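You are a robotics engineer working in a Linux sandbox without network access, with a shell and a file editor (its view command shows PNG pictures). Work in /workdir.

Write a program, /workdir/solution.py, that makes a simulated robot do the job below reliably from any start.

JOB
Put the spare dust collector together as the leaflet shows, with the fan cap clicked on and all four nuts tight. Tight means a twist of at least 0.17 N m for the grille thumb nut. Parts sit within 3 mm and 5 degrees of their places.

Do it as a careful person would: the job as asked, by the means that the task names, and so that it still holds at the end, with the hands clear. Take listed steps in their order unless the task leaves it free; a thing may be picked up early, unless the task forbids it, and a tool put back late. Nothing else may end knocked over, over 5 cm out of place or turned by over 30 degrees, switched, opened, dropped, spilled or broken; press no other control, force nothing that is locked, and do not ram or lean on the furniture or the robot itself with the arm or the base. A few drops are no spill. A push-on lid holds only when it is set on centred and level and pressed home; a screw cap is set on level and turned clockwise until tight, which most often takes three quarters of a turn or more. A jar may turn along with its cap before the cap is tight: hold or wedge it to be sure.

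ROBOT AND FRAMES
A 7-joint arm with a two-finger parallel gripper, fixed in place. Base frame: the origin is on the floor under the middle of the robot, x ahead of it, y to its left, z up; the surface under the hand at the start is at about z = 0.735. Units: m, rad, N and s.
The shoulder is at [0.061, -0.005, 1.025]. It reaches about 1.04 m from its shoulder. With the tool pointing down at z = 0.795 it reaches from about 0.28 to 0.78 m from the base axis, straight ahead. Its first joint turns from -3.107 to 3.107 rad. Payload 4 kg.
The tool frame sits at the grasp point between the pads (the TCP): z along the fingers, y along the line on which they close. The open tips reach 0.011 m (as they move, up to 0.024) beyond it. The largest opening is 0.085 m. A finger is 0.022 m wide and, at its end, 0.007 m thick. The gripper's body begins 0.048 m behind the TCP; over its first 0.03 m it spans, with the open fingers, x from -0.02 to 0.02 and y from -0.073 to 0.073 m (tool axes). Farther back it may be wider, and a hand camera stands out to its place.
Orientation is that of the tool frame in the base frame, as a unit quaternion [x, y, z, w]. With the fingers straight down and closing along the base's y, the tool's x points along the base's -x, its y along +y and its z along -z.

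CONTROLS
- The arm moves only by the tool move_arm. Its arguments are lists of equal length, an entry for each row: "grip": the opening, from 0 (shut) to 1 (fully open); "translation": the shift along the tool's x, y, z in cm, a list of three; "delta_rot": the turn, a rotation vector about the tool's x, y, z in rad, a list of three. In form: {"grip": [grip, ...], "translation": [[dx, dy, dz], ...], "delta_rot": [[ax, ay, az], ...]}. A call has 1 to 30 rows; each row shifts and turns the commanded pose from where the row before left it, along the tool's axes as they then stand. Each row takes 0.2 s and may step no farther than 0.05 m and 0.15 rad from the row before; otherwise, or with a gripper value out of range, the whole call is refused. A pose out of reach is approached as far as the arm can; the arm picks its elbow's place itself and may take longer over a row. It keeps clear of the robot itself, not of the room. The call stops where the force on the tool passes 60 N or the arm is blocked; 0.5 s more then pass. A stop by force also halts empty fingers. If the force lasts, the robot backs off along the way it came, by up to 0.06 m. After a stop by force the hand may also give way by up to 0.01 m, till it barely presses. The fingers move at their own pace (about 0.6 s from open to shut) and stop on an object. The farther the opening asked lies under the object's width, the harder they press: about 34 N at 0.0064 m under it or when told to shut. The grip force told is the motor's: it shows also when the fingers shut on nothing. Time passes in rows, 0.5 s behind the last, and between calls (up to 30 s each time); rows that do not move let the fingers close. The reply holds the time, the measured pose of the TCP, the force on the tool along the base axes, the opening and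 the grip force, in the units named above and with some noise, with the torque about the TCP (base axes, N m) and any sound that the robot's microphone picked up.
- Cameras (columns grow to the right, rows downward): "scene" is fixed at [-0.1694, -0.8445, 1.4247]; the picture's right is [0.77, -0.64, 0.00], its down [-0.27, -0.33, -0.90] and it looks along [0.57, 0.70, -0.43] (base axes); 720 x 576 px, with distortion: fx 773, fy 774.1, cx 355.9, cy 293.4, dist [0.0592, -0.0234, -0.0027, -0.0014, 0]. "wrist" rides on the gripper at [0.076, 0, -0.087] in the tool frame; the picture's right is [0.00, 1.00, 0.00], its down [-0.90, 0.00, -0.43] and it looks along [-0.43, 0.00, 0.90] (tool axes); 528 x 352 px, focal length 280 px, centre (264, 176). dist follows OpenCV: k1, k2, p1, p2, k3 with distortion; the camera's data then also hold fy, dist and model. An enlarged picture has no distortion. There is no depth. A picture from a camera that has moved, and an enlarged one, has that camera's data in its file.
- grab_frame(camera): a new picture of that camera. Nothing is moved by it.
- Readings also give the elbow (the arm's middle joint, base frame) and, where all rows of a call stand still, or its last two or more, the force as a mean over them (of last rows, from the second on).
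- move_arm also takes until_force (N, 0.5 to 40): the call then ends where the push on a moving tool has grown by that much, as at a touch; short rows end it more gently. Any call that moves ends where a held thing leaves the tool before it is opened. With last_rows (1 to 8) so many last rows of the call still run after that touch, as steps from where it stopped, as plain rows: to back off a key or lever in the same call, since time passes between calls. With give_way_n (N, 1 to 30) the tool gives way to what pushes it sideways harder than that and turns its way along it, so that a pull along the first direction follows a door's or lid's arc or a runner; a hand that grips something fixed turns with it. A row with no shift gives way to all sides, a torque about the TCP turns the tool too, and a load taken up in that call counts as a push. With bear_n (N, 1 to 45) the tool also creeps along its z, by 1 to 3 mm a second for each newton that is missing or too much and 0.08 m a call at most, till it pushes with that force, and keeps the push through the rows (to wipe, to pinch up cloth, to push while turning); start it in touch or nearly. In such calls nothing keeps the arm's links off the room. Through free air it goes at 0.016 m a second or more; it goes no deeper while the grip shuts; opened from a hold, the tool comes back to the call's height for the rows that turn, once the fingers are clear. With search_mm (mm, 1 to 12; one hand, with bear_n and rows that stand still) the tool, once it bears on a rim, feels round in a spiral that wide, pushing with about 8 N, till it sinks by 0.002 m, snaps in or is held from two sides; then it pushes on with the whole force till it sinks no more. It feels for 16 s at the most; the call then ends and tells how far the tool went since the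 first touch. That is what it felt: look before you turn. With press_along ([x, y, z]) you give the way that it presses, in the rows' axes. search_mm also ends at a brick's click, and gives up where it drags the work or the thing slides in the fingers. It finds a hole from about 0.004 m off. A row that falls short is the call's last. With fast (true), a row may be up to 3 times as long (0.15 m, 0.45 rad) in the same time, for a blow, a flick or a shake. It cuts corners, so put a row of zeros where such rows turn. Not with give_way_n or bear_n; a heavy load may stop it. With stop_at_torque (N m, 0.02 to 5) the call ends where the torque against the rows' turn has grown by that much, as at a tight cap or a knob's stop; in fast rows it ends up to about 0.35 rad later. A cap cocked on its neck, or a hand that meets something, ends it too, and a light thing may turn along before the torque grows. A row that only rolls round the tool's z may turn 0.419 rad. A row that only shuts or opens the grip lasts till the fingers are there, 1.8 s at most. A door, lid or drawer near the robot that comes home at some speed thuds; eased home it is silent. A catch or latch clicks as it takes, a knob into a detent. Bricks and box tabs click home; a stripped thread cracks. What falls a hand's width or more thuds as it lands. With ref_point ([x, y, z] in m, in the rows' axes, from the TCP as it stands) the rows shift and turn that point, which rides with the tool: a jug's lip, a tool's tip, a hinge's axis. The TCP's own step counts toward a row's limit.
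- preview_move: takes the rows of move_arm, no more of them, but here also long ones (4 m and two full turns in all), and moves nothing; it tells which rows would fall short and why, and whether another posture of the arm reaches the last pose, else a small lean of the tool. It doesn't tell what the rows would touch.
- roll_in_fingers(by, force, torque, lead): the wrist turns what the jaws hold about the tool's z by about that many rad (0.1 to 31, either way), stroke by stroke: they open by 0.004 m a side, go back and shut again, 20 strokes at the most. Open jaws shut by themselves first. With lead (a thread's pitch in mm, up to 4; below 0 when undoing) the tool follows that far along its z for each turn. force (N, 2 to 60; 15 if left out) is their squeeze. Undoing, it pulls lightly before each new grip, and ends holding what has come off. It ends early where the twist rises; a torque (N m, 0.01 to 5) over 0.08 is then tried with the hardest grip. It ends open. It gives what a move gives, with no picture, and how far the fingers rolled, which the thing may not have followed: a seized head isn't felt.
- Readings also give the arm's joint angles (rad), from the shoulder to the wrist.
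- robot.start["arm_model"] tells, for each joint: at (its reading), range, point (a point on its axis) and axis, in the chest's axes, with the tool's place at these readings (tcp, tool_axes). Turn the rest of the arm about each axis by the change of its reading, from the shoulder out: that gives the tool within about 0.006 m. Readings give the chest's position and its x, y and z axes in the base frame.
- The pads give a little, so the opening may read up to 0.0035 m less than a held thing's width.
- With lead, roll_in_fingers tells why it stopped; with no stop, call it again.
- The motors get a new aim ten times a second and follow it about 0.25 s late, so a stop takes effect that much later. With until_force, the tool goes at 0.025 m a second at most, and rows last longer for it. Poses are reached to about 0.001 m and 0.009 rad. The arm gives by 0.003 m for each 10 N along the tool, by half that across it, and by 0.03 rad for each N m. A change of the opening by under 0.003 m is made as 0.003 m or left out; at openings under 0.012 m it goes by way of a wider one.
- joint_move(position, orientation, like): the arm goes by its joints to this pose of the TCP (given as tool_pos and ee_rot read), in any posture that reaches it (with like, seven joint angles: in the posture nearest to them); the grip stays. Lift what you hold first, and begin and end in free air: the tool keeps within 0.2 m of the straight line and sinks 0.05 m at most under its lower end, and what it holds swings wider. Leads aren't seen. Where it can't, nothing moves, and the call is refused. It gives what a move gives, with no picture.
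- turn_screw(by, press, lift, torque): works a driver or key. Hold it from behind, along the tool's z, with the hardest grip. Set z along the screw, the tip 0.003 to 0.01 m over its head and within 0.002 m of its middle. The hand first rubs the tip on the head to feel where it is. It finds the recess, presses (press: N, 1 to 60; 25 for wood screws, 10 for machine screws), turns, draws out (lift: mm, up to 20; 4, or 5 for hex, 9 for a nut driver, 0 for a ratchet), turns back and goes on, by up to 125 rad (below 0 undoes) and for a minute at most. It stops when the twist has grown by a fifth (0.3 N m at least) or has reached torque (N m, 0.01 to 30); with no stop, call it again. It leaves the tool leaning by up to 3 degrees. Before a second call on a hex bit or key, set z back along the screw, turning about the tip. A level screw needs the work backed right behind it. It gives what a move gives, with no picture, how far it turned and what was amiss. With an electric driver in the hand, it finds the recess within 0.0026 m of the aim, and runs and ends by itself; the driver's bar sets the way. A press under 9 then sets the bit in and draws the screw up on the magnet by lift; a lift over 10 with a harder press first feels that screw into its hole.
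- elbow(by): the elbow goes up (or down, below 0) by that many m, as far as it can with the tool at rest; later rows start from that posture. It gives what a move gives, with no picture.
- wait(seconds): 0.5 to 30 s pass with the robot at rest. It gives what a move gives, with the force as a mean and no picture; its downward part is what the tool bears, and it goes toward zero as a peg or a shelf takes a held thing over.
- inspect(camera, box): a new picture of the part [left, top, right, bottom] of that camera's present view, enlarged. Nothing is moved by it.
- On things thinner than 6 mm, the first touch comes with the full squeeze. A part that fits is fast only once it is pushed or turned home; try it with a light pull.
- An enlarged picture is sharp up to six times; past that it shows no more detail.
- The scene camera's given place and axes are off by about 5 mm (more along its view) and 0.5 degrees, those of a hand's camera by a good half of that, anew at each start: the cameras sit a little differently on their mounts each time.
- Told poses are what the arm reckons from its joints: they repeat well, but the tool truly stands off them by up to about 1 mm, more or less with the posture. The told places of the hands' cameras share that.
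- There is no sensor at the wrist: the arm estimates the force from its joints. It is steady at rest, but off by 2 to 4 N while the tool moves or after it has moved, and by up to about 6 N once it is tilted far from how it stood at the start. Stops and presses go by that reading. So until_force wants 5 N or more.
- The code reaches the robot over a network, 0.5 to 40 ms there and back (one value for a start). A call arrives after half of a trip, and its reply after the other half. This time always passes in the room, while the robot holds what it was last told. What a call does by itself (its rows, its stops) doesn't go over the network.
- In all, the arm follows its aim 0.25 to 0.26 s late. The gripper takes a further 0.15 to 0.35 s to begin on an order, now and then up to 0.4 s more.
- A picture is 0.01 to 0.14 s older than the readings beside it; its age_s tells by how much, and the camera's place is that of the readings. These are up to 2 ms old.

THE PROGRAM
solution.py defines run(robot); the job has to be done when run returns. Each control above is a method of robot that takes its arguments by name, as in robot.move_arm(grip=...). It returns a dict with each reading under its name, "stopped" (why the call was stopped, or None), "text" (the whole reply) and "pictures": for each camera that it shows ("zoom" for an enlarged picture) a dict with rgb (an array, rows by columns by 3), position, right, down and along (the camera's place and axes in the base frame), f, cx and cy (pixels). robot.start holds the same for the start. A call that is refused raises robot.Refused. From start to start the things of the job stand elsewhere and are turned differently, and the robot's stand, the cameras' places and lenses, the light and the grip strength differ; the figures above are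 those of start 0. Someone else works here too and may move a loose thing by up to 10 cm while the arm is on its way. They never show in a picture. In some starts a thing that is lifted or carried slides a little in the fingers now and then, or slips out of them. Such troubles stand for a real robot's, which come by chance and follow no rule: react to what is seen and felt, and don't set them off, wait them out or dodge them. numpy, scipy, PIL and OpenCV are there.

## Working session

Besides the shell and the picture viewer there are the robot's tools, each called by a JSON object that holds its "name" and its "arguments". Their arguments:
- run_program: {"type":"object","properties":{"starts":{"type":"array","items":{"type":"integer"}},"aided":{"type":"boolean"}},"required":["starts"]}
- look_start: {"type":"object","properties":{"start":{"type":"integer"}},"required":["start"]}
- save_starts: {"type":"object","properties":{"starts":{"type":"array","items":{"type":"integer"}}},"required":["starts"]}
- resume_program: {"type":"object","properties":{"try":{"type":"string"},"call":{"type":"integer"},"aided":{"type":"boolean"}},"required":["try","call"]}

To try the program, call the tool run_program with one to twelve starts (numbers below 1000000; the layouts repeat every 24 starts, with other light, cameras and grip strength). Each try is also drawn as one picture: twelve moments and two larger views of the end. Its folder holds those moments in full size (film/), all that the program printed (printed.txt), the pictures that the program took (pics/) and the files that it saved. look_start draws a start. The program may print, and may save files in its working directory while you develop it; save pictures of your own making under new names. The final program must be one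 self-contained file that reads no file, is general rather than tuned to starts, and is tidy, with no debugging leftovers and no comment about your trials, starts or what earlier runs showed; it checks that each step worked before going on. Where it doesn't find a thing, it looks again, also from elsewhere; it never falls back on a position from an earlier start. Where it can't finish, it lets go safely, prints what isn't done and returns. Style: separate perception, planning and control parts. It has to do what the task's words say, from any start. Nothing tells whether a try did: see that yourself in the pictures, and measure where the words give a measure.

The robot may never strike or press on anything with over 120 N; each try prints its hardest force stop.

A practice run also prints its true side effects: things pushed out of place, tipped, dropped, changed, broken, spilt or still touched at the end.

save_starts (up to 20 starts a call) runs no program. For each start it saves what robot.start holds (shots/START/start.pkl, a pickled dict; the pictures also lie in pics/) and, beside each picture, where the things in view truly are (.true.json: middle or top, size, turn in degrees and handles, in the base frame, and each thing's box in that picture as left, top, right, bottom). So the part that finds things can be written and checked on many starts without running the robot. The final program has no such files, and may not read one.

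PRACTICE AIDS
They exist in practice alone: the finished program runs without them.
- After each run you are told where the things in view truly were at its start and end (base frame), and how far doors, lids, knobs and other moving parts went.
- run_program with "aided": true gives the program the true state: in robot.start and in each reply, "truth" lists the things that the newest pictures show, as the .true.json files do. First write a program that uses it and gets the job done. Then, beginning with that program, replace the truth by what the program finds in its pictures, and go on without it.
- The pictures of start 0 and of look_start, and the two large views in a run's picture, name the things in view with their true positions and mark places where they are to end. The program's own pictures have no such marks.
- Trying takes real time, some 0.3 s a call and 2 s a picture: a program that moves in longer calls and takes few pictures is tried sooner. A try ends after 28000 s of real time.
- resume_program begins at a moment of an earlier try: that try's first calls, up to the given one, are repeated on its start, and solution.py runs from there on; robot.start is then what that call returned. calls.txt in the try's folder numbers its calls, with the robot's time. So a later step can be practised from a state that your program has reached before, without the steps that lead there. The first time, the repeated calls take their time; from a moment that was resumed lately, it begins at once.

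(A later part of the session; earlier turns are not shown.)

```bash
cd /workdir; cat src/c_models.py src/d_fit.py src/e_part.py
```

```text
CORNERS = ((1, 1), (-1, 1), (-1, -1), (1, -1))
STUDS = [(61 * a, 61 * b) for a, b in CORNERS]


class Kind:
    """A kind of part: its blocks (origin in the middle of its underside) and how to tell it.

    `period` is the turn about its axis that maps it onto itself (0 for a round part), `face`
    the height of the edges by which it is spotted from above, and `tones` names the tone
    that it has at some of its points.
    """

    def __init__(self, name, count, period, face, blocks, **tones):
        self.name, self.count, self.period, self.blocks = name, count, period, blocks
        self.face = face * MM
        self.tones = {tone: np.array(points) * MM for tone, points in tones.items()}
        corners = np.vstack([block.place(np.array([
            (a * block.half[0], b * block.half[1], height)
            for a, b in CORNERS for height in (block.low, block.high)])) for block in blocks])
        self.half = np.abs(corners[:, :2]).max(0)
        self.height = corners[:, 2].max()
        self.middle = np.array([0.0, 0.0, self.height / 2])
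        self.step = min(3.5 * MM, max(0.9 * MM, max(2 * self.half.max(), self.height) / 40))
        self.skin = np.vstack([block.skin() for block in blocks])
        self.radius = float(np.hypot(self.skin[:, 0], self.skin[:, 1]).max())

    def hides(self, points, eye, margin):
        hidden = np.zeros(len(points), bool)
        for block in self.blocks:
            hidden |= block.hides(points, eye, margin)
        return hidden

    def visible_edges(self, eye):
        rows = np.vstack([block.samples(eye, self.step) for block in self.blocks])
        lifted = rows[:, :3] + 0.3 * MM * unit(eye - rows[:, :3])
        return rows[~self.hides(lifted, eye, -0.12 * MM)]

    def distance(self, points):
        return np.min([block.distance(points) for block in self.blocks], axis=0)

    def alike(self, pose, most=24):
        """The poses in which the part fills the same room as in this one."""
        count = min(most, round(2 * math.pi / self.period)) if self.period else most
        return [pose @ Pose(R=yawed(2 * math.pi * k / count)) for k in range(count)]


def circle(radius, height, count=8):
    return [(radius * math.cos(angle), radius * math.sin(angle), height)
            for angle in (np.arange(count) + 0.5) * 2 * math.pi / count]


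HOUSING = Kind("housing", 1, math.pi / 2, 60.5, [
    Block(80, 12.5, (4, 60.5), bore=(76.5, 9.2)),
    Block(78, 10.5, (0, 11.6), edges=""),
    Block(78, 10.5, (11.5, 11.6), bore=(76.5, 9.2), edges="t"),
    Block(24.5, 5, (11.6, 19), bore=(20.5, 3.4), edges="TtB"),
    *[Block.disc(3, (11.6, 98.9), at, edges="TS", fillet=1.2) for at in STUDS]])

MOTOR = Kind("motor", 1, math.pi / 2, 19.6, [
    Block(19.95, 5.1, (0.4, 19.4), fillet=0.8),
    Block.disc(14, (19.4, 19.8), edges="T"),
    Block.disc(4, (19.8, 42.4), edges="TS", fillet=1.2)], dark=circle(20, 19.4, 4))

FAN = Kind("fan wheel", 1, 2 * math.pi / 7, 6, [
    Block.disc(12.9, (0, 17), bore=4.35, edges="Tt"),
    *[Blade((12, 4.15), (47.8, 12.5), 4.5, 1.6,
            Pose((0, 0, 5.2 * MM), yawed(k * 2 * math.pi / 7) @ turn([0.29, 0, 0])))
      for k in range(7)]], red=circle(9, 17))

CAP = Kind("fan cap", 1, 0, 9.6, [Block.disc(9.43, (0.4, 9.9), fillet=1)], dark=circle(5.5, 9.9))

SLEEVE = Kind("spacer sleeve", 4, 0, 49.8, [Block.disc(7.96, (0.3, 49.8), bore=3.6)],
              light=circle(5.8, 49.8), dark=circle(1, 49.8))

FRAME = Kind("filter frame", 1, math.pi, 22.2, [
    Block(80, 12.5, (0.3, 22.1), bore=(76.9, 9.5)),
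    Block(78, 10.5, (0, 5), edges=""),
    Block(78, 10.5, (4.9, 5), bore=(76.9, 9.5), edges="t"),
    Block((2.05, 30), 1, (5, 21.7), edges="T"),
    *[Block.disc(7.55, (5, 23), at, bore=3.45, edges="TtS") for at in STUDS],
    *[Block((23.6, 51.6), 3.1, (5, 10), (x, 0), bore=((20.5, 48.5), 1), edges="Tt")
      for x in (-36, 36)],
    *[Block((17, 14), 1, (4.9, 5), (x, y), bore=((15.85, 12.85), 0.5), edges="t")
      for x in (-36, 36) for y in (-31, 0, 31)]])

FILTER = Kind("filter", 2, math.pi, 16.8, [
    Block((19.95, 47.9), 1.9, (0.1, 16.8), bore=((18, 46.1), 0.5)),
    Block((18.5, 46.5), 0.5, (0, 15), edges="")],
    teal=[(x, y, 16.8) for x in (-19, 19) for y in range(-40, 41, 10)])

GRILLE = Kind("grille", 1, 2 * math.pi, 3, [
    Block(80, 12.7, (0, 3), edges="T"),
    Block.disc(6.85, (3, 18), fillet=1),
    *[Block.disc(2.9, (3, 13.7), (x, 62), fillet=1) for x in (-26, 26)],
    *[Block.disc(5, (2.9, 3), at, bore=3.35, edges="t") for at in STUDS],
    *[Block((20, 3), 1, (2.9, 3), (x, y), bore=((18.4, 1.95), 1.9), edges="t")
      for x in (-36, 36) for y in range(-45, 37, 9)]],
    dark=[(x, -45, 3) for x in (-46, -36, -26, 26, 36, 46)],
    light=[(x, 45, 3) for x in (-46, -36, -26, 26, 36, 46)])

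NUT = Kind("thumb nut", 4, math.pi / 6, 13.9, [
    Block.disc(12.52, (0.1, 13.9), bore=3.38, lobes=(12, 0.97))], dark=circle(8, 13.9))

REST = Kind("wrist rest", 1, math.pi, 22, [Block((42, 15), 9.3, (1.5, 24), fillet=3.5)],
            red=[(x, y, 24) for x in (-30, 0, 30) for y in (-7, 7)])

KINDS = (HOUSING, FRAME, GRILLE, FAN, REST, FILTER, MOTOR, NUT, SLEEVE, CAP)

OPENING = 85.1 * MM
PAD_HALF_WIDTH = 11 * MM
CAMERA = Pose((76.3 * MM, 0.1 * MM, -85.8 * MM),
              np.array([[0, 1, 0], [-0.90268, 0, -0.43031], [-0.43031, 0, 0.90268]]).T)


def tip_reach(width):
    """How far the fingertips lie beyond the TCP at an opening."""
    return math.sqrt((57.5 * MM) ** 2 - (width / 2 - 5.7 * MM) ** 2) - 33.3 * MM


def finger_blocks(width):
    """Pads, fingers and links in the tool frame."""
    tip, gap = tip_reach(width) / MM, width / 2 / MM
    sizes = ((11, 0, 7.5, tip - 38, tip), (8, 7, 13.5, tip - 38, tip - 14),
             (19.5, 1, 15, tip - 70, tip - 38), (13.5, 1, 32, tip - 70, tip - 39))
    return [Block((half, (outer - inner) / 2), 0, (low, high), (0, side * (gap + (inner + outer) / 2)))
            for half, inner, outer, low, high in sizes for side in (-1, 1)]


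HAND_BODY = [Block((20, 70), 5, (-95, -52)), Block((38, 43), 30, (-140, -52)),
             Block.disc(47, (-310, -140)), Block((42, 48), 10, (-172, -136), (42, 0)),
             Block((21, 18), 3, (-122, -78), (83, 0))]


# =============================================================================
# Perception
# =============================================================================

DIRECTIONS = 8


def sample(image, pixels):
    """Bilinear values of an image at an array of (column, row) points."""
    pixels = np.asarray(pixels, np.float32)
    grid = pixels.reshape(len(pixels), -1, 2)
    values = cv2.remap(image, grid, None, cv2.INTER_LINEAR, borderMode=cv2.BORDER_REPLICATE)
    return values.reshape(pixels.shape[:-1] + image.shape[2:])


def gradients(image, blur):
    smooth = cv2.GaussianBlur(image, (0, 0), blur)
    return (cv2.Scharr(smooth, cv2.CV_32F, 1, 0, scale=1 / 32),
            cv2.Scharr(smooth, cv2.CV_32F, 0, 1, scale=1 / 32))


def direction_bins(normals):
    angles = np.arctan2(normals[..., 1], normals[..., 0])
    return np.round(angles / math.pi * DIRECTIONS).astype(int) % DIRECTIONS


def edge_distances(gx, gy, floor):
    """For each direction, the distance of every pixel from the nearest edge that faces that way."""
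    xx, yy, xy = (gx * gx).mean(2), (gy * gy).mean(2), (gx * gy).mean(2)
    angle = 0.5 * np.arctan2(2 * xy, xx - yy)
    strength = np.sqrt(xx + yy) * 16
    edges = cv2.Canny((strength * np.cos(angle)).astype(np.int16),
                      (strength * np.sin(angle)).astype(np.int16),
                      16 * floor, 26 * floor, L2gradient=True) > 0
    maps = []
    for k in range(DIRECTIONS):
        facing = np.abs(wrap(angle - k * math.pi / DIRECTIONS, math.pi)) < math.pi / DIRECTIONS
        maps.append(cv2.distanceTransform((~(edges & facing)).astype(np.uint8), cv2.DIST_L2, 3))
    return np.minimum(maps, 99.0)


def camera_pose(picture):
    axes = np.array([picture["right"], picture["down"], picture["along"]]).T
    return Pose(picture["position"], Rotation.from_matrix(axes).as_matrix())


class View:
    """An enlarged picture of the hand camera, with the tool pose and opening it was taken at.

    `seat` is the told place of the camera on the tool and `mount` its true offset from there.
    """

    def __init__(self, picture, mount, width, seat=CAMERA):
        self.image = np.asarray(picture["rgb"], np.float32)
        self.size = np.array(self.image.shape[1::-1])
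        self.f = picture["f"]
        self.centre = np.array([picture["cx"], picture["cy"]]) - 0.5
        self.told = camera_pose(picture)
        self.camera = self.told @ mount
        self.tool = self.told @ seat.inverse()
        self.fingers = finger_blocks(width)
        self.gx, self.gy = gradients(self.image, 0.8)
        grain = float(np.percentile(np.sqrt((self.gx ** 2 + self.gy ** 2).mean(2)), 30))
        self.floor = min(max(1.6, 3.0 * grain), 4.5)
        self.distances = edge_distances(self.gx, self.gy, self.floor)
        self.white = float(np.percentile(self.image.mean(2), 92))

    def project(self, points):
        local = self.camera.inverse()(points)
        return self.centre + self.f * local[..., :2] / np.maximum(local[..., 2:], 1e-3)

    def rays(self, pixels):
        local = (np.asarray(pixels) - self.centre) / self.f
        return unit(np.concatenate([local, np.ones_like(local[..., :1])], -1)) @ self.camera.R.T

    def colours(self, points):
        return sample(self.image, self.project(points))

    def shows(self, points, others=(), border=3):
        """Which points lie in the picture, clear of the fingers and of the other parts."""
        pixels = self.project(points)
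        seen = ((pixels > border) & (pixels < self.size - 1 - border)).all(1)
        local = self.tool.inverse()
        for block in self.fingers:
            seen &= ~block.hides(local(points), local(self.camera.p), 1.0 * MM)
        for kind, pose in others:
            local = pose.inverse()
            lifted = points + 1.5 * MM * unit(self.camera.p - points)
            seen &= ~kind.hides(local(lifted), local(self.camera.p), 0.4 * MM)
        return seen

    def motion(self, points, about):
        """Pixel motion of points for each shift along, and turn about, the base axes (n, 2, 6)."""
        local = self.camera.inverse()(points)
        slope = np.zeros((len(points), 2, 3))
        slope[:, 0, 0] = slope[:, 1, 1] = 1
        slope[:, :, 2] = -local[:, :2] / local[:, 2:]
        slope = slope * (self.f / local[:, 2])[:, None, None] @ self.camera.R.T
        return np.concatenate([slope, np.cross((points - about)[:, None], slope)], axis=2)

    def nearest_edges(self, pixels, normals, reach):
        """Offset along each normal to the best edge within reach, and whether there is one."""
        steps = np.arange(-math.ceil(reach) - 1, math.ceil(reach) + 1.1, 0.5)
        line = pixels[:, None] + steps[None, :, None] * normals[:, None]
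        tangents = normals[:, ::-1] * (-1, 1)
        gx, gy = (np.mean([sample(g, line + k * tangents[:, None]) for k in (-1.2, 0, 1.2)], axis=0)
                  for g in (self.gx, self.gy))
        nx, ny = normals[:, 0, None, None], normals[:, 1, None, None]
        across = np.sqrt(((gx * nx + gy * ny) ** 2).mean(2))
        along = np.sqrt(((gy * nx - gx * ny) ** 2).mean(2))
        middle = across[:, 1:-1]
        peak = ((middle >= across[:, 2:]) & (middle > across[:, :-2]) & (middle > self.floor)
                & (along[:, 1:-1] < 0.6 * middle))
        merit = peak * np.sqrt(np.minimum(middle, 25)) * np.exp(-(steps[1:-1] / reach) ** 2 * 1.5)
        best, rows = merit.argmax(1) + 1, np.arange(len(pixels))
        before, here, after = (across[rows, best + k] for k in (-1, 0, 1))
        offsets = steps[best] + 0.25 * (before - after) / np.minimum(before - 2 * here + after, -1e-6)
        found = (merit.max(1) > 0) & (np.abs(offsets) <= reach)
        return np.where(found, offsets, 0.0), found


def spread(shift, angles, axes=None):
    """Covariance of a pose from deviations (mm and degrees) along the given axes."""
    deviations = np.r_[np.broadcast_to(shift, 3) * MM, np.radians(np.broadcast_to(angles, 3))]
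    frame = np.kron(np.eye(2), np.eye(3) if axes is None else axes)
    return frame @ np.diag(deviations ** 2) @ frame.T


def nudged(kind, pose, change):
    """The pose after a shift and a turn about the part's middle."""
    return pose.turned(change[3:], pose(kind.middle)).shifted(change[:3])


def change_between(kind, start, end):
    return np.r_[end(kind.middle) - start(kind.middle), turn_of(end.R @ start.R.T)]


class Match:
    """A model laid on one picture: its pose, how much of it was found and how firmly."""

    def __init__(self, pose, support=0.0, share=0.0, information=None, covariance=None):
        self.pose, self.support, self.share = pose, support, share
        self.information, self.covariance = information, covariance


def model_edges(kind, pose, view, others):
    """Edge points of a model that the view should show, their pixels, normals and share of all."""
    rows = kind.visible_edges(pose.inverse()(view.camera.p))
    points = pose(rows[:, :3])
    pixels = view.project(points)
    tangents = view.project(points + 1e-4 * rows[:, 3:6] @ pose.R.T) - pixels
    seen = view.shows(points, others) if len(points) else np.zeros(0, bool)
    normals = unit(tangents[:, ::-1] * (-1, 1))
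    return points[seen], pixels[seen], normals[seen], seen.sum() / max(len(seen), 1)


def coarse_change(view, pixels, normals, motion, covariance):
    """The change of pose, within the covariance, that best lays the points on the picture's edges."""
    random = np.random.default_rng(0)
    chosen = random.permutation(len(pixels))[:220]
    pixels, bins = pixels[chosen], direction_bins(normals[chosen])
    root = np.linalg.cholesky(covariance + 1e-14 * np.eye(6))
    motion = motion[chosen] @ root
    extent = math.sqrt((motion ** 2).sum((1, 2)).mean())
    if extent < 1.5:
        return np.zeros(6)
    motion = motion.reshape(-1, 6).astype(np.float32)
    trials, scale = random.normal(size=(2500, 6)) * 1.2, 1.0
    trials[0] = 0
    while True:
        tolerance = max(1.5, 0.3 * scale * extent)
        moved = (trials.astype(np.float32) @ motion.T).reshape(len(trials), -1, 2) + pixels + 0.5
        columns = np.clip(moved[..., 0].astype(int), 0, view.size[0] - 1)
        rows = np.clip(moved[..., 1].astype(int), 0, view.size[1] - 1)
        merit = np.maximum(0, 1 - view.distances[bins, rows, columns] / (1.5 * tolerance)).mean(1)
        best = trials[np.argsort(0.002 * (trials ** 2).sum(1) - merit)[:25]]
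        if scale * extent < 2.0:
            return root @ best[0]
        scale *= 0.5
        trials = np.repeat(best, 32, axis=0) + random.normal(size=(800, 6)) * scale * 0.7
        trials[:25] = best


def match(kind, view, guess, covariance, others=()):
    """Lay a model on a picture, starting from a guess of the given covariance."""
    pose = guess
    points, pixels, normals, share = model_edges(kind, pose, view, others)
    if len(points) < 12:
        return Match(guess)
    pose = nudged(kind, pose, coarse_change(
        view, pixels, normals, view.motion(points, pose(kind.middle)), covariance))
    prior = np.linalg.inv(covariance + 1e-14 * np.eye(6))
    pixel_size = norm(pose(kind.middle) - view.camera.p) / view.f
    noise = math.hypot(0.3, 0.05 * MM / pixel_size)
    for reach in (9, 6, 4):
        points, pixels, normals, share = model_edges(kind, pose, view, others)
        if len(points) < 12:
            return Match(guess)
        local = pose.inverse()(points)
        for _ in range(3):
            points = pose(local)
            offsets, found = view.nearest_edges(view.project(points), normals, reach * noise + 0.5)
            slope = np.einsum("ni,nij->nj", normals, view.motion(points, pose(kind.middle)))
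            weights = found / (1 + (offsets / (0.4 * reach * noise)) ** 2)
            weights *= min(1.0, 30 / len(points)) / noise ** 2
            information = slope.T @ (slope * weights[:, None])
            pull = slope.T @ (offsets * weights) - prior @ change_between(kind, guess, pose)
            pose = nudged(kind, pose, np.linalg.solve(information + prior, pull))
    support = float((found & (np.abs(offsets) < 3 * noise)).mean())
    return Match(pose, support, share, information, np.linalg.inv(information + prior))


class Part:
    """A part with its estimated pose and the covariance of that estimate."""

    def __init__(self, kind, pose, covariance):
        self.kind, self.pose, self.covariance = kind, pose, covariance
        self.fitted = False

    @property
    def middle(self):
        return self.pose(self.kind.middle)

    def carry(self, motion):
        frame = np.kron(np.eye(2), motion.R)
        self.pose, self.covariance = motion @ self.pose, frame @ self.covariance @ frame.T

    def noise(self, found, view):
        """Covariance of a match, with what a single picture gets wrong about depth and tilt."""
        ray = self.middle - view.camera.p
        size = max(self.kind.radius, self.kind.height / 4)
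        depth = math.hypot(0.25, 0.08 * norm(ray) / size)
        return found.covariance + spread((0.15, 0.15, depth), math.hypot(0.1, 0.015 / size),
                                         turn_between(UP, unit(ray)))

    def surprise(self, found, view):
        """How many deviations a match lies from the estimate."""
        change = change_between(self.kind, self.pose, found.pose)
        return math.sqrt(change @ np.linalg.solve(self.covariance + self.noise(found, view), change))

    def fuse(self, found, view):
        gain = self.covariance @ np.linalg.inv(self.covariance + self.noise(found, view))
        self.pose = nudged(self.kind, self.pose, gain @ change_between(self.kind, self.pose, found.pose))
        self.covariance = (np.eye(6) - gain) @ self.covariance
        self.covariance = (self.covariance + self.covariance.T) / 2


def calibrate(housing, sightings):
    """The camera's offset on its mount and the housing's pose, from views and their matches."""
    seen = [(view.told, view.camera.inverse() @ found.pose,
             np.linalg.cholesky(np.linalg.inv(found.covariance + spread(0.25, 0.04))).T)
            for view, found in sightings]

    def poses(values):
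        return Pose(values[:3], turn(values[3:6])), nudged(HOUSING, housing, values[6:])

    def residuals(values):
        mount, pose = poses(values)
        misfits = [weight @ change_between(HOUSING, pose, told @ mount @ local)
                   for told, local, weight in seen]
        return np.r_[np.concatenate(misfits), values[:3] / (4 * MM), values[3:6] / 0.006,
                     (pose.p[2] - TABLE) / (0.4 * MM), pose.R[:2, 2] / 0.002]

    return poses(least_squares(residuals, np.zeros(12), x_scale=1e-3, loss="soft_l1", f_scale=2).x)
```

```bash
cd /workdir; cat src/g_reach.py src/h_plan.py
```

```text
# =============================================================================
# Planning
# =============================================================================

TOOL_DOWN = np.diag([-1.0, 1.0, -1.0])
SPIN_LIMIT = 2.65


class Reach:
    """What the arm can reach with its elbow up, from the arm model.

    The tool's orientation is told by its lean (a level rotation vector) and its spin, which is
    0 with the camera on the far side and is bounded by the last joint.
    """

    def __init__(self, start):
        model, chest = start["arm_model"], Pose(start["chest position"], np.array(start["chest axes"]).T)
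        points, axes = chest(model["point"]), unit(np.array(model["axis"]) @ chest.R.T)
        self.shoulder = np.r_[points[0, :2], points[1, 2]]
        self.upper = abs((points[3] - points[1]) @ axes[2])
        self.fore = abs((points[5] - points[3]) @ axes[4])
        self.hand = abs((chest(model["tcp"]) - points[5]) @ axes[6])
        self.longest = self.upper + self.fore - 22 * MM

    def wrist(self, tool):
        return tool.p - self.hand * tool.R[:, 2] - self.shoulder

    def bearing(self, point):
        return math.atan2(point[1] - self.shoulder[1], point[0] - self.shoulder[0])

    def radius(self, point):
        return norm(np.asarray(point)[:2] - self.shoulder[:2])

    def point(self, bearing, radius, z):
        return np.r_[self.shoulder[:2] + radius * yawed(bearing)[:2, 0], z]

    def joints(self, tool):
        wrist = self.wrist(tool)
        span = min(norm(wrist), self.upper + self.fore)
        elbow = math.acos(np.clip(
            (span ** 2 - self.upper ** 2 - self.fore ** 2) / (2 * self.upper * self.fore), -1, 1))
        base = math.atan2(wrist[1], wrist[0])
        lift = (math.atan2(norm(wrist[:2]), wrist[2])
                - math.atan2(self.fore * math.sin(elbow), self.upper + self.fore * math.cos(elbow)))
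        rest = (yawed(base) @ turn([0, lift + elbow, 0])).T @ tool.R @ yawed(math.pi)
        twist = math.atan2(rest[1, 2], rest[0, 2])
        bend = math.acos(np.clip(rest[2, 2], -1, 1))
        roll = math.atan2(rest[2, 1], -rest[2, 0])
        return np.array([base, lift, 0.0, elbow, -twist, bend, -roll])

    def allows(self, tool):
        if not 0.27 < norm(self.wrist(tool)) <= self.longest:
            return False
        spin = self.lean_and_spin(tool)[1]
        if abs(spin) > SPIN_LIMIT:
            return False
        twist, bend, roll = self.joints(tool)[4:]
        return 0.15 < bend < 1.95 and abs(twist) < 1.45 and abs(roll) < SPIN_LIMIT and abs(roll - spin) < 2

    def strain(self, tool):
        """A small cost for a spin near its limit."""
        return 0.02 * self.lean_and_spin(tool)[1] ** 2

    def lean_and_spin(self, tool):
        x, y, z = tool.R[:, 2]
        lean = np.array([y, -x, 0.0]) * math.atan2(math.hypot(x, y), -z) / max(math.hypot(x, y), 1e-9)
        upright = Pose(R=turn(-lean) @ tool.R @ TOOL_DOWN)
        return lean, wrap(upright.yaw - self.bearing(tool.p) + math.pi)

    def orientation(self, point, lean, spin):
        return turn(lean) @ yawed(self.bearing(point) + spin - math.pi) @ TOOL_DOWN

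    def upright(self, point, spin):
        return Pose(point, self.orientation(point, np.zeros(3), spin))

    def outward_lean(self, point, angle):
        return yawed(self.bearing(point)) @ np.array([0.0, -angle, 0.0])

    def drawn_in(self, tool):
        """The pose, shifted toward the base as far as it is out of reach."""
        wrist = self.wrist(tool)
        room = math.sqrt(max((self.longest + 5 * MM) ** 2 - wrist[2] ** 2, 0.01))
        return tool.shifted(np.r_[unit(wrist[:2]) * min(0.0, room - norm(wrist[:2])), 0.0])


TRAVEL_HEIGHT = TABLE + 130 * MM
HOVER_HEIGHT = TABLE + 65 * MM
BODY_SKIN = np.vstack([block.skin(12 * MM) for block in HAND_BODY])


class Scene:
    """What is known of the parts, the table and the leaflet's stand."""

    def __init__(self):
        self.parts = []
        self.stand = None
        self.ground = Ground()

    def of_kind(self, kind, fitted):
        return [part for part in self.parts if part.kind is kind and part.fitted == fitted]

    def missing(self, extra=()):
        known = [part.kind for part in (*self.parts, *extra)]
        return [kind for kind in KINDS if known.count(kind) < kind.count]

    def pick_out(self, seen):
        """The best of the sightings that fill gaps in the scene and leave room for each other."""
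        chosen = []
        for one in sorted(seen, key=lambda one: (KINDS.index(one.kind), -one.merit)):
            drawn = self.stand is not None and self.stand.hides(one.middle[None], one.eye, 0.0)[0]
            if (one.kind in self.missing(chosen) and not drawn
                    and not any(one.clashes(part) for part in self.parts + chosen)):
                chosen.append(one)
        return chosen

    def stand_distance(self, points):
        return math.inf if self.stand is None else self.stand.distance(points).min()

    def near(self, point, distance, skip=()):
        return [part for part in self.parts if part not in skip
                and norm((part.middle - point)[:2]) < distance + part.kind.radius]

    def clearance(self, tool, opening, parts):
        """Room between the hand and the parts; the hand's body counts as 6 mm larger."""
        fingers, local = finger_blocks(opening), tool.inverse()
        tips = tool(np.vstack([block.skin(6 * MM) for block in fingers[:4]]))
        body = tool(BODY_SKIN)
        room = min(body[:, 2].min() - TABLE - 20 * MM, self.stand_distance(tips) - 3 * MM,
                   self.stand_distance(body) - 6 * MM)
        for part in parts:
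            skin = (local @ part.pose)(part.kind.skin)
            room = min(room, *(block.distance(skin).min() for block in fingers),
                       *(block.distance(skin).min() - 6 * MM for block in HAND_BODY))
            if norm((part.middle - tool.p)[:2]) < part.kind.radius + 50 * MM:
                room = min(room, part.kind.distance(part.pose.inverse()(tips)).min())
        return room


class Grip:
    """A place where a kind of part can be pinched (sizes in mm, directions in degrees).

    `floor` is the lowest height for the fingertips, `across` lists the closing directions
    and `skews` the angles by which the pads may meet the faces when the part is far off.
    """

    def __init__(self, width, floor, across=range(0, 180, 15), at=(0, 0), squeeze=8.0, cost=0.0,
                 skews=()):
        self.width, self.floor, self.squeeze = width * MM, floor * MM, squeeze * MM
        self.across, self.skews = np.radians(across), np.radians(skews)
        self.at, self.cost = np.array(at) * MM, cost


GRIPS = {
    MOTOR: [Grip(39.9, 9.5, (0, 90))],
    FAN: [Grip(25.8, 10)],
    CAP: [Grip(18.9, 2.5)],
    SLEEVE: [Grip(15.9, 36)],
    FRAME: [Grip(4.1, 11, (0,)),
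            *[Grip(4.1, 11, (0,), (0, y), cost=0.5, skews=(4, 8)) for y in (-20, 20)],
            *[Grip(3.1, 7, (0,), (x, y), cost=1.2, skews=(4, 8))
              for x in (-78.4, 78.4) for y in (-35, 0, 35)],
            *[Grip(3.1, 7, (90,), (x, y), cost=1.2, skews=(4, 8))
              for x in (-35, 0, 35) for y in (-78.4, 78.4)]],
    FILTER: [Grip(39.9, 6.5, (0,), squeeze=3, skews=(5, 10, 15, 20))],
    GRILLE: [Grip(13.7, 4.5)],
    NUT: [Grip(24.2, 4, range(15, 180, 30))],
    REST: [Grip(30, 5, (90,), skews=(5, 10, 15, 20))],
    HOUSING: [Grip(3.5, 42, (0,), (x, 0)) for x in (-78.2, 78.2)]
    + [Grip(3.5, 42, (90,), (0, y)) for y in (-78.2, 78.2)]}
PITCHES = np.radians([0, 2, 4, 6, 9, 12, 15, 18, 21, 25, 29, 33, 37, 41, 45, 50, 55, 60])


class Grasp:
    """A tool pose in a part's frame that pinches it at a grip."""

    def __init__(self, grip, direction, pitch, skew=0.0):
        self.grip, self.pitch, self.skew = grip, pitch, skew
        self.opening = grip.width + 13 * MM + 45 * MM * math.tan(abs(skew))
        upright = yawed(direction - math.pi / 2) @ TOOL_DOWN
        rotation = upright @ turn([0, pitch, 0])
        tip = tip_reach(grip.width)
        back = -math.copysign(PAD_HALF_WIDTH, pitch)
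        corner = np.r_[grip.at, grip.floor] + upright[:, 0] * back * (1 - abs(pitch) / math.radians(45))
        self.square = Pose(corner - rotation @ (back, 0, tip), rotation)
        self.tool = self.square.turned(skew * rotation[:, 0], self.square((0, 0, tip - 8 * MM)))
        self.tool = self.tool.raised(abs(self.tool.R[2, 1]) * (self.opening / 2 + 7 * MM))
        self.cost = grip.cost + (1.5 if pitch > 0 else 3.0) * abs(pitch) + 8 * abs(skew)


def hovering(tool, opening):
    """The tool pose raised until its fingertips clear the loose parts."""
    lowest = tool(np.array([(x, 0, tip_reach(opening)) for x in (-PAD_HALF_WIDTH, PAD_HALF_WIDTH)]))
    return tool.raised(max(HOVER_HEIGHT - lowest[:, 2].min(), 25 * MM))


class Transfer:
    """A grasp of a part and the place to which it is to bring it."""

    def __init__(self, grasp, place, cost):
        self.grasp, self.place, self.cost = grasp, place, cost


def footprints(tool, opening):
    """Points all over the two fingertips."""
    return tool(np.array([(x * MM, side * (opening / 2 + y * MM), tip_reach(opening))
                          for side in (-1, 1) for x in range(-12, 13, 2) for y in range(0, 10, 2)]))


def grasps(kind, rough):
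    """All grasps of a kind of part, plainest first; rough ones use any grip and lean far."""
    pitches = PITCHES if rough else PITCHES[PITCHES < math.radians(26)]
    return sorted((Grasp(grip, direction, pitch, skew) for grip in GRIPS[kind][:None if rough else 1]
                   for direction in np.r_[grip.across, grip.across + math.pi]
                   for pitch in np.r_[pitches, -pitches[1:]]
                   for skew in ([0.0, *grip.skews, *-grip.skews] if rough else [0.0])),
                  key=lambda grasp: grasp.cost)


def taking_cost(scene, part, grasp):
    """How near the hand comes to other things, and to rims, as it takes a part."""
    tool = part.pose @ grasp.tool
    others = scene.near(tool.p, 0.15, [part])
    room = scene.clearance(tool, grasp.opening, others)
    if room < 2 * MM or scene.clearance(tool, grasp.opening, [part]) < 0.5 * MM:
        return math.inf
    room = min(room, scene.clearance(tool.raised(30 * MM), grasp.opening, others))
    tips = footprints(tool, grasp.opening)
    weight = 2.0 if tips[:, 2].min() < TABLE + 12 * MM else 0.1
    return math.inf if room < 2 * MM else max(0.0, 1 - room / (12 * MM)) + weight * scene.ground.roughness(tips)


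def plan_transfer(scene, reach, part, places, rise, rough):
    """The best way to bring a part to one of the places, coming down by `rise` at the end."""
    best = Transfer(None, None, math.inf)
    for grasp in grasps(part.kind, rough):
        if grasp.cost + 0.05 >= best.cost:
            break
        tool = part.pose @ grasp.tool
        if not (reach.allows(tool) and reach.allows(hovering(tool, grasp.opening))):
            continue
        ends = [(place @ grasp.square, place) for place in places]
        ends = sorted((end for end in ends if reach.allows(end[0]) and reach.allows(end[0].raised(rise))),
                      key=lambda end: reach.strain(end[0]))
        cost = grasp.cost + reach.strain(tool) + (taking_cost(scene, part, grasp) if ends else math.inf)
        for end, place in ends[:6]:
            if cost + reach.strain(end) >= best.cost:
                break
            if scene.clearance(end, grasp.grip.width + 6 * MM, scene.near(end.p, 0.15, [part])) > 0.8 * MM:
                best = Transfer(grasp, place, cost + reach.strain(end))
    return None if best.grasp is None else best


def free_spots(scene, reach, part):
    """Smooth, empty places on the table, within easy reach, for a part."""
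    hull = cv2.convexHull(np.array(scene.ground.known, np.float32)[:, :2].copy())
    size = part.kind.radius + 8 * MM
    disc = np.array([(x, y, 0) for x in np.arange(-size, size, 3 * MM) for y in np.arange(-size, size, 3 * MM)
                     if math.hypot(x, y) < size])
    spots = []
    for bearing, radius in itertools.product(np.arange(-1.2, 1.25, 0.05), np.arange(0.32, 0.63, 0.02)):
        spot = reach.point(bearing, radius, TABLE)
        room = min(norm((other.middle - spot)[:2]) - other.kind.radius - size
                   for other in scene.parts if other is not part)
        if room > 15 * MM and cv2.pointPolygonTest(hull, tuple(spot[:2]), True) > -size:
            rough = scene.ground.roughness(spot + disc)
            if rough < 0.02:
                spots.append((30 * rough + 0.3 * norm(spot - part.middle) + abs(radius - 0.48)
                              - 4 * min(room, 50 * MM), spot))
    return [spot for _, spot in sorted(spots, key=lambda spot: spot[0])]


def screwing_pose(reach, stud, spin, rise=0.0):
    """The upright tool pose that holds a nut down on the grille at a stud."""
    return reach.upright(np.r_[stud[:2], TABLE + 91 * MM + tip_reach(24 * MM) + rise], spin)


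def studs_in_reach(reach, housing):
    return all(reach.allows(screwing_pose(reach, housing((x * MM, y * MM, 0)), 0.0, 20 * MM))
               for x, y in STUDS)


def nearer_places(scene, reach, housing):
    """Places to which the housing can be slid so that all its nuts can be turned, best first."""
    outline = np.pad(Block.outline(np.full(2, 84 * MM), 16 * MM, 4 * MM)[0], ((0, 0), (0, 1)))
    others = scene.near(housing.middle, 0.2, [housing])
    inward, places = reach.bearing(housing.middle) + math.pi, []
    for angle, twist in itertools.product(np.arange(-0.8, 0.9, 0.2), (0.0, -0.12, 0.12, -0.24, 0.24)):
        for way in np.arange(5, 130, 3) * MM:
            place = housing.pose.shifted(way * yawed(inward + angle)[:, 0]).turned(twist * UP)
            if studs_in_reach(reach, place.shifted(-3 * MM * yawed(inward)[:, 0])):
                swept = np.vstack([housing.pose.toward(place, share)(outline) for share in (0.3, 0.65, 1)])
                blocked = sum((other.kind.distance(other.pose.inverse()(swept + 10 * MM * UP)) < 0).any()
                              for other in others)
                places.append((way + 0.03 * abs(twist) + blocked + 0.2 * scene.ground.roughness(swept), place))
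                break
    return [place for _, place in sorted(places, key=lambda place: place[0])]


def viewpoint(scene, reach, point, distance, spins, look):
    """A tool pose whose camera sees a point along `look`, leaning outward as far as it has to."""
    ray = CAMERA.R @ unit([0.0, -0.23, 1.0])
    options = itertools.product(np.arange(0, 1.3, 0.06), range(len(spins)))
    for lean, rank in sorted(options, key=lambda option: option[0] + 0.1 * option[1]):
        upright = reach.upright(point, spins[rank]).R
        rotation = turn_between(upright @ ray, turn(reach.outward_lean(point, lean)) @ look) @ upright
        tool = Pose(point - rotation @ (distance * ray + CAMERA.p), rotation)
        if reach.allows(tool) and scene.clearance(tool, OPENING, scene.near(tool.p, 0.1)) > 15 * MM:
            return tool
    return None


def survey_points(scene, reach, radii, span, spacing):
    """Points on arcs round the base, to and fro on both sides of the housing."""
    middle = reach.bearing(scene.parts[0].middle) if scene.parts else 0.0
    return [reach.point(middle + side * (-1) ** k, radius, TABLE) for k, radius in enumerate(radii)
            for side in np.linspace(-span, span, 1 + round(2 * span * radius / spacing))]


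def route(scene, reach, start, end, height, load=None):
    """Poses that rise to the height, swing round the base clear of the stand and come down again.

    `load` holds the points of a carried part in the tool frame; such a part is kept level.
    """
    level = load is not None

    def chart(tool):
        lean, spin = reach.lean_and_spin(tool)
        bearing = reach.bearing(tool.p)
        lean = yawed(-bearing - level * spin) @ lean
        return np.array([bearing, reach.radius(tool.p), tool.p[2], spin, lean[0], lean[1]])

    def pose(bearing, radius, z, spin, *lean):
        point = reach.point(bearing, radius, z)
        lean = yawed(bearing + level * spin) @ np.r_[lean, 0.0]
        return reach.drawn_in(Pose(point, reach.orientation(point, lean, spin)))

    def between(a, b):
        change = b - a
        way = norm([change[0] * max(a[1], b[1]), change[1], change[2]])
        swing = abs(change[0] + change[3]) + norm(change[4:]) + abs(change[0]) * norm(a[4:])
        count = math.ceil(max(way / (40 * MM), swing / 0.14) - 1e-6)
        return [pose(*(a + change * (k + 1) / count)) for k in range(count)]

    outline = np.vstack([BODY_SKIN[::3], footprints(Pose(), OPENING)[::6], *([load[::3]] if level else [])])
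    first, last = (chart(tool.raised(max(0.0, height - tool.p[2]))) for tool in (start, end))
    room = min(15 * MM, *(scene.stand_distance(pose(*corner)(outline)) - MM for corner in (first, last)))
    for radius in (math.inf, 0.7, 0.6, 0.5):
        inner = [np.r_[corner[0], min(corner[1], radius), corner[2:]] for corner in (first, last)]
        swing = between(first, inner[0]) + between(*inner) + between(inner[1], last)
        if all(scene.stand_distance(tool(outline)) > room for tool in swing):
            break
    return (between(chart(start), first) + swing + between(last, chart(end)))[:-1] + [end]
```

```bash
cd /workdir; cat src/f_find.py; grep -n "click\|TEXT\|lower\|SETBACK" runs/018_start16/log.txt | cut -c1-260 | head -50
```

```text
def ground_point(view, pixel, height):
    ray = view.rays(pixel)
    return view.camera.p + ray * (height - view.camera.p[2]) / min(ray[2], -0.5)


def proposals(kind, view, ground, limit):
    """Poses at which the edges of a kind's upper face fit the picture, best first."""
    height = ground + kind.face
    centre = ground_point(view, view.size / 2, height)
    plane = Pose(centre, yawed(math.atan2(view.camera.R[1, 0], view.camera.R[0, 0])) @ np.diag([1, -1, -1]))
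    pixel = norm(centre - view.camera.p) / view.f
    cell = max(pixel, min(kind.radius / 20, 2.5 * MM))
    outline = plane.inverse()([ground_point(view, view.size * corner, height)
                               for corner in ((0, 0), (1, 0), (1, 1), (0, 1))])[:, :2]
    pad = math.ceil(kind.radius / cell) + 1
    low = np.maximum(outline.min(0), -0.35) - pad * cell
    size = ((np.minimum(outline.max(0), 0.35) + pad * cell - low) / cell).astype(int)
    grid = np.stack([*np.meshgrid(*(low[k] + cell * np.arange(size[k]) for k in (0, 1))),
                     np.zeros(size[::-1])], -1)
    pixels = view.project(plane(grid)).astype(np.float32)
    nearness = []
    for distances in view.distances:
        near = np.exp(-(distances * pixel / (1.3 * cell)) ** 2).astype(np.float32)
        near -= 0.6 * cv2.blur(near, (int(12 * cell / pixel),) * 2)
        nearness.append(cv2.remap(near, pixels, None, cv2.INTER_LINEAR, borderValue=0.2))

    rows = kind.visible_edges(np.array([0.0, 0.0, 0.4]))
    rows = rows[np.abs(rows[:, 2] - kind.face) < 6 * MM]
    rows = rows[np.random.default_rng(0).permutation(len(rows))[:72]]
    yaws = np.arange(0, max(kind.period, 1e-3), 2 * cell / kind.radius)
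    best = np.full(size[::-1] - 2 * pad, -np.inf, np.float32)
    best_yaw = np.zeros_like(best)
    for yaw in yaws:
        rotation = (plane.R.T @ yawed(yaw))[:2]
        offsets = pad + np.round(rows[:, :3] @ rotation.T / cell).astype(int)
        score = np.zeros_like(best)
        for (x, y), k in zip(offsets, direction_bins((rows[:, 3:6] @ rotation.T)[:, ::-1] * (-1, 1))):
            score += nearness[k][y:y + best.shape[0], x:x + best.shape[1]]
        best_yaw[score > best] = yaw
        best = np.maximum(best, score)
    best /= len(rows)
    poses = []
    while len(poses) < limit and best.max() > 0.33:
        y, x = np.unravel_index(best.argmax(), best.shape)
        poses.append(Pose.flat(*plane(grid[y + pad, x + pad])[:2], ground, best_yaw[y, x]))
        cv2.circle(best, (int(x), int(y)), int(0.7 * kind.half.min() / cell), 0, -1)
    return poses


TONES = {"dark": lambda r, g, b: r + g + b < 2.0,
         "light": lambda r, g, b: r + g + b > 2.2,
         "red": lambda r, g, b: r > 1.15 * max(g, b) and r > 0.7,
         "teal": lambda r, g, b: g > 1.08 * r}


def has_tones(kind, pose, view):
    for tone, points in kind.tones.items():
        points = pose(points)
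        points = points[view.shows(points)]
        if not len(points) or not TONES[tone](*np.median(view.colours(points), axis=0) / view.white):
            return False
    return True


class Sighting(Part):
    """Something in a picture that may be a part."""

    def __init__(self, kind, found, view):
        super().__init__(kind, found.pose, found.covariance + spread(1, 0.5))
        self.merit = found.support + 0.3 * found.share
        self.eye = view.camera.p

    def clashes(self, part):
        """Whether it lies in a part's place, or behind that part."""
        local = part.pose.inverse()
        points = local(self.pose(self.kind.skin * (0.8, 0.8, 1)))[:, :2]
        corner = min(part.kind.half.min(), part.kind.blocks[0].radius)
        inside = ((Block.depth(points, part.kind.half, corner) < 0)
                  & (np.hypot(points[:, 0], points[:, 1]) < part.kind.radius))
        face = local(self.pose([(0, 0, self.kind.face)]))
        return inside.any() or part.kind.hides(face, local(self.eye), 0.0).any()


def resting(kind, shift, height=2.5):
    """Covariance of a part that lies on the table, a tray or, if it is wide, partly on a rim."""
    tilt = 2.0 if kind.radius > 40 * MM else 0.4
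    return spread((shift, shift, height), (tilt, tilt, 4))


def sightings(kind, view):
    """All in a picture that has the edges and the tones of a kind of part."""
    ground, doubt = (7, 5) if kind is GRILLE else (2, 2.5)
    least = {CAP: 0.87, REST: 0.8, MOTOR: 0.65}.get(kind, 0.57)
    poses = proposals(kind, view, TABLE + ground * MM, kind.count + (6 if kind.radius < 0.02 else 2))
    if kind is GRILLE:
        poses += [pose @ Pose(R=yawed(math.pi)) for pose in poses]
    matches = [match(kind, view, pose, resting(kind, 2, doubt)) for pose in poses]
    return [Sighting(kind, found, view) for found in matches
            if found.support > least and found.share > 0.4 and has_tones(kind, found.pose, view)]


def wall_sign(wall, view):
    """+1 if the wall on a housing pose's -y side bears the switch, -1 if it has vents, else 0."""
    row = wall(np.array([(x, -80, 32) for x in np.arange(-50, 50, 0.5)]) * MM)
    switch = wall(np.array([(x, -80, z) for x in (54, 56, 58) for z in (30, 33, 36)]) * MM)
    if unit(view.camera.p - switch[0]) @ wall.R[:, 1] > -0.13 or not view.shows(np.vstack([row, switch])).all():
        return 0
    colours = view.colours(row)
    red, green, _ = np.median(view.colours(switch), axis=0) / colours.mean(0)
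    grey = colours.mean(1)
    stripes = abs(np.exp(2j * math.pi * np.arange(len(grey)) / 15.5) @ (grey / grey.mean() - 1)) / len(grey)
    return int(red > 1.3 * green) - int(stripes > 0.025)


def stereo_points(left, right):
    """Points in space that two views both show."""
    features = [cv2.SIFT_create().detectAndCompute(view.image.mean(2).astype(np.uint8), None)
                for view in (left, right)]
    if min(len(keys) for keys, _ in features) < 10:
        return np.zeros((0, 3))
    pairs = cv2.BFMatcher().knnMatch(features[0][1], features[1][1], k=2)
    pixels = np.array([(features[0][0][best.queryIdx].pt, features[1][0][best.trainIdx].pt)
                       for best, other in pairs if best.distance < 0.7 * other.distance]).reshape(-1, 2, 2)
    first, second = left.rays(pixels[:, 0]), right.rays(pixels[:, 1])
    base, normal = right.camera.p - left.camera.p, np.cross(first, second)
    depth = (np.cross(base, second) * normal).sum(1) / np.maximum((normal ** 2).sum(1), 1e-9)
    good = (np.abs(unit(normal) @ base) < 3 * MM) & (depth > 0.1) & (depth < 0.7)
    return (left.camera.p + first * depth[:, None])[good]


def leaflet_stand(points):
    """A block round the leaning board on which most of the points lie, or None."""
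    points, board = points[points[:, 2] > TABLE + 15 * MM], []
    random = np.random.default_rng(0)
    for _ in range(400 if len(points) > 30 else 0):
        a, b, c = random.choice(points, 3, replace=False)
        normal = unit(np.cross(b - a, c - a))
        near = points[np.abs((points - a) @ normal) < 4 * MM]
        if 0.15 < abs(normal[2]) < 0.8 and len(near) > len(board):
            board = near
    if len(board) < 30:
        return None
    board = board[(np.linalg.norm(board[:, None] - board, axis=2) < 40 * MM).sum(1) > 3]
    middle = board.mean(0)
    normal = np.linalg.svd(board - middle)[2][2]
    normal *= np.sign(normal[2])
    across = unit(np.cross(UP, normal))
    slope = np.cross(normal, across)
    foot = Pose(middle - slope * (middle[2] - TABLE) / slope[2], np.c_[across, slope, normal])
    span = foot.inverse()(board)[:, 0] / MM
    low, high = min(span.min() - 35, span.max() - 400), max(span.max() + 35, span.min() + 400)
    return Block(((high - low) / 2, 175), 0, (-60, 2), place=foot @ Pose(((low + high) / 2 * MM, 0.17, 0)))


class Ground:
    """A map of the table: 0 where it was seen smooth, 1 at edges such as a tray's rim, 2 unseen.

    `known` lists points that are known to lie over the table.
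    """

    CELL, CORNER = 2 * MM, np.array([0.0, -1.0])

    def __init__(self):
        self.map = np.full((1000, 550), 2, np.uint8)
        self.known = []

    def cells(self, points):
        cells = np.round((np.asarray(points)[..., :2] - self.CORNER) / self.CELL).astype(int)
        cells = np.clip(cells, 0, np.array(self.map.shape[::-1]) - 1)
        return cells[..., 1], cells[..., 0]

    def add(self, view):
        edges = (view.distances.min(0) < 2.5).astype(np.uint8)
        edges[-12:] = 2
        lens = np.array([[view.f, 0, view.centre[0]], [0, view.f, view.centre[1]], [0, 0, 1]])
        plane = view.camera.inverse() @ Pose(np.r_[self.CORNER, TABLE + 7 * MM])
        seen = cv2.warpPerspective(edges, lens @ np.c_[plane.R[:, :2] * self.CELL, plane.p],
                                   self.map.shape[::-1], flags=cv2.INTER_NEAREST | cv2.WARP_INVERSE_MAP,
                                   borderValue=2)
        self.map = np.minimum(self.map, seen)

    def roughness(self, points):
        return float(self.map[self.cells(points)].mean())

    def mark(self, points):
        """Note that something was met at these places."""
        self.map[self.cells(points)] = 8
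18:#69 t102 r188 lower left 0.4 F [-1.  -0.7  4. ] lateral [ 0.38 -0.05]
29:#88 t123 r239 lower left -0.9 F [ 0.5 -0.7  1.7] lateral [0.13 0.78]
39:#107 t145 r288    TEXT stopped in row 8: the force on the tool changed by as much as was asked; the commanded pose now lies on the row's line, as far along as the tool got F [ 1.5 -0.6  1.1] w 18.7
40:#107 t145 r288 lower left 2.7 F [ 1.5 -0.6  1.1] lateral [0.33 0.13]
41:#114 t158 r322    TEXT stopped in row 13: the force on the tool changed by as much as was asked; the commanded pose now lies on the row's line, as far along as the tool got F [ 0.4 -0.6  1.6] w 0.0
42:#116 t163 r336 click False
43:#116 t163 r336 fit SETBACK the fan cap did not click
54:#136 t186 r390    TEXT stopped in row 8: the force on the tool changed by as much as was asked; the commanded pose now lies on the row's line, as far along as the tool got F [ 0.3 -0.9  2. ] w 18.7
55:#136 t186 r390 lower left 3.6 F [ 0.3 -0.9  2. ] lateral [0.46 0.08]
56:#143 t200 r428    TEXT stopped in row 15: the force on the tool changed by as much as was asked; the commanded pose now lies on the row's line, as far along as the tool got F [-0.1  0.3  1.1] w 0.0
57:#145 t205 r443 click False
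58:#145 t205 r443 fit SETBACK the fan cap did not click
69:#165 t230 r498    TEXT stopped in row 10: the force on the tool changed by as much as was asked; the commanded pose now lies on the row's line, as far along as the tool got F [ 1.2 -0.4  1.7] w 18.7
70:#165 t230 r498 lower left 2.3 F [ 1.2 -0.4  1.7] lateral [0.11 0.31]
71:#172 t244 r523    TEXT stopped in row 15: the force on the tool changed by as much as was asked; the commanded pose now lies on the row's line, as far along as the tool got F [ 1.  -0.5  2.7] w 0.0
72:#174 t248 r534 click False
73:#174 t248 r534 fit SETBACK the fan cap did not click
84:#194 t274 r581    TEXT stopped in row 8: the force on the tool changed by as much as was asked; the commanded pose now lies on the row's line, as far along as the tool got F [ 0.4 -0.3  1.9] w 18.7
85:#194 t274 r581 lower left 2.9 F [ 0.4 -0.3  1.9] lateral [ 0.41 -0.02]
86:#201 t287 r611    TEXT stopped in row 14: the force on the tool changed by as much as was asked; the commanded pose now lies on the row's line, as far along as the tool got F [ 1.3 -0.1  1.2] w 0.0
87:#203 t291 r621 click False
88:#203 t291 r621 fit SETBACK the fan cap did not click
99:#223 t314 r663    TEXT stopped in row 10: the force on the tool changed by as much as was asked; the commanded pose now lies on the row's line, as far along as the tool got F [ 0.  -0.1  1.6] w 18.7
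100:#223 t314 r663 lower left 1.9 F [ 0.  -0.1  1.6] lateral [0.12 0.05]
101:#230 t326 r686    TEXT stopped in row 13: the force on the tool changed by as much as was asked; the commanded pose now lies on the row's line, as far along as the tool got F [0.2 0.9 2. ] w 0.0
102:#232 t331 r697 click False
103:#232 t331 r697 fit SETBACK the fan cap did not click
```

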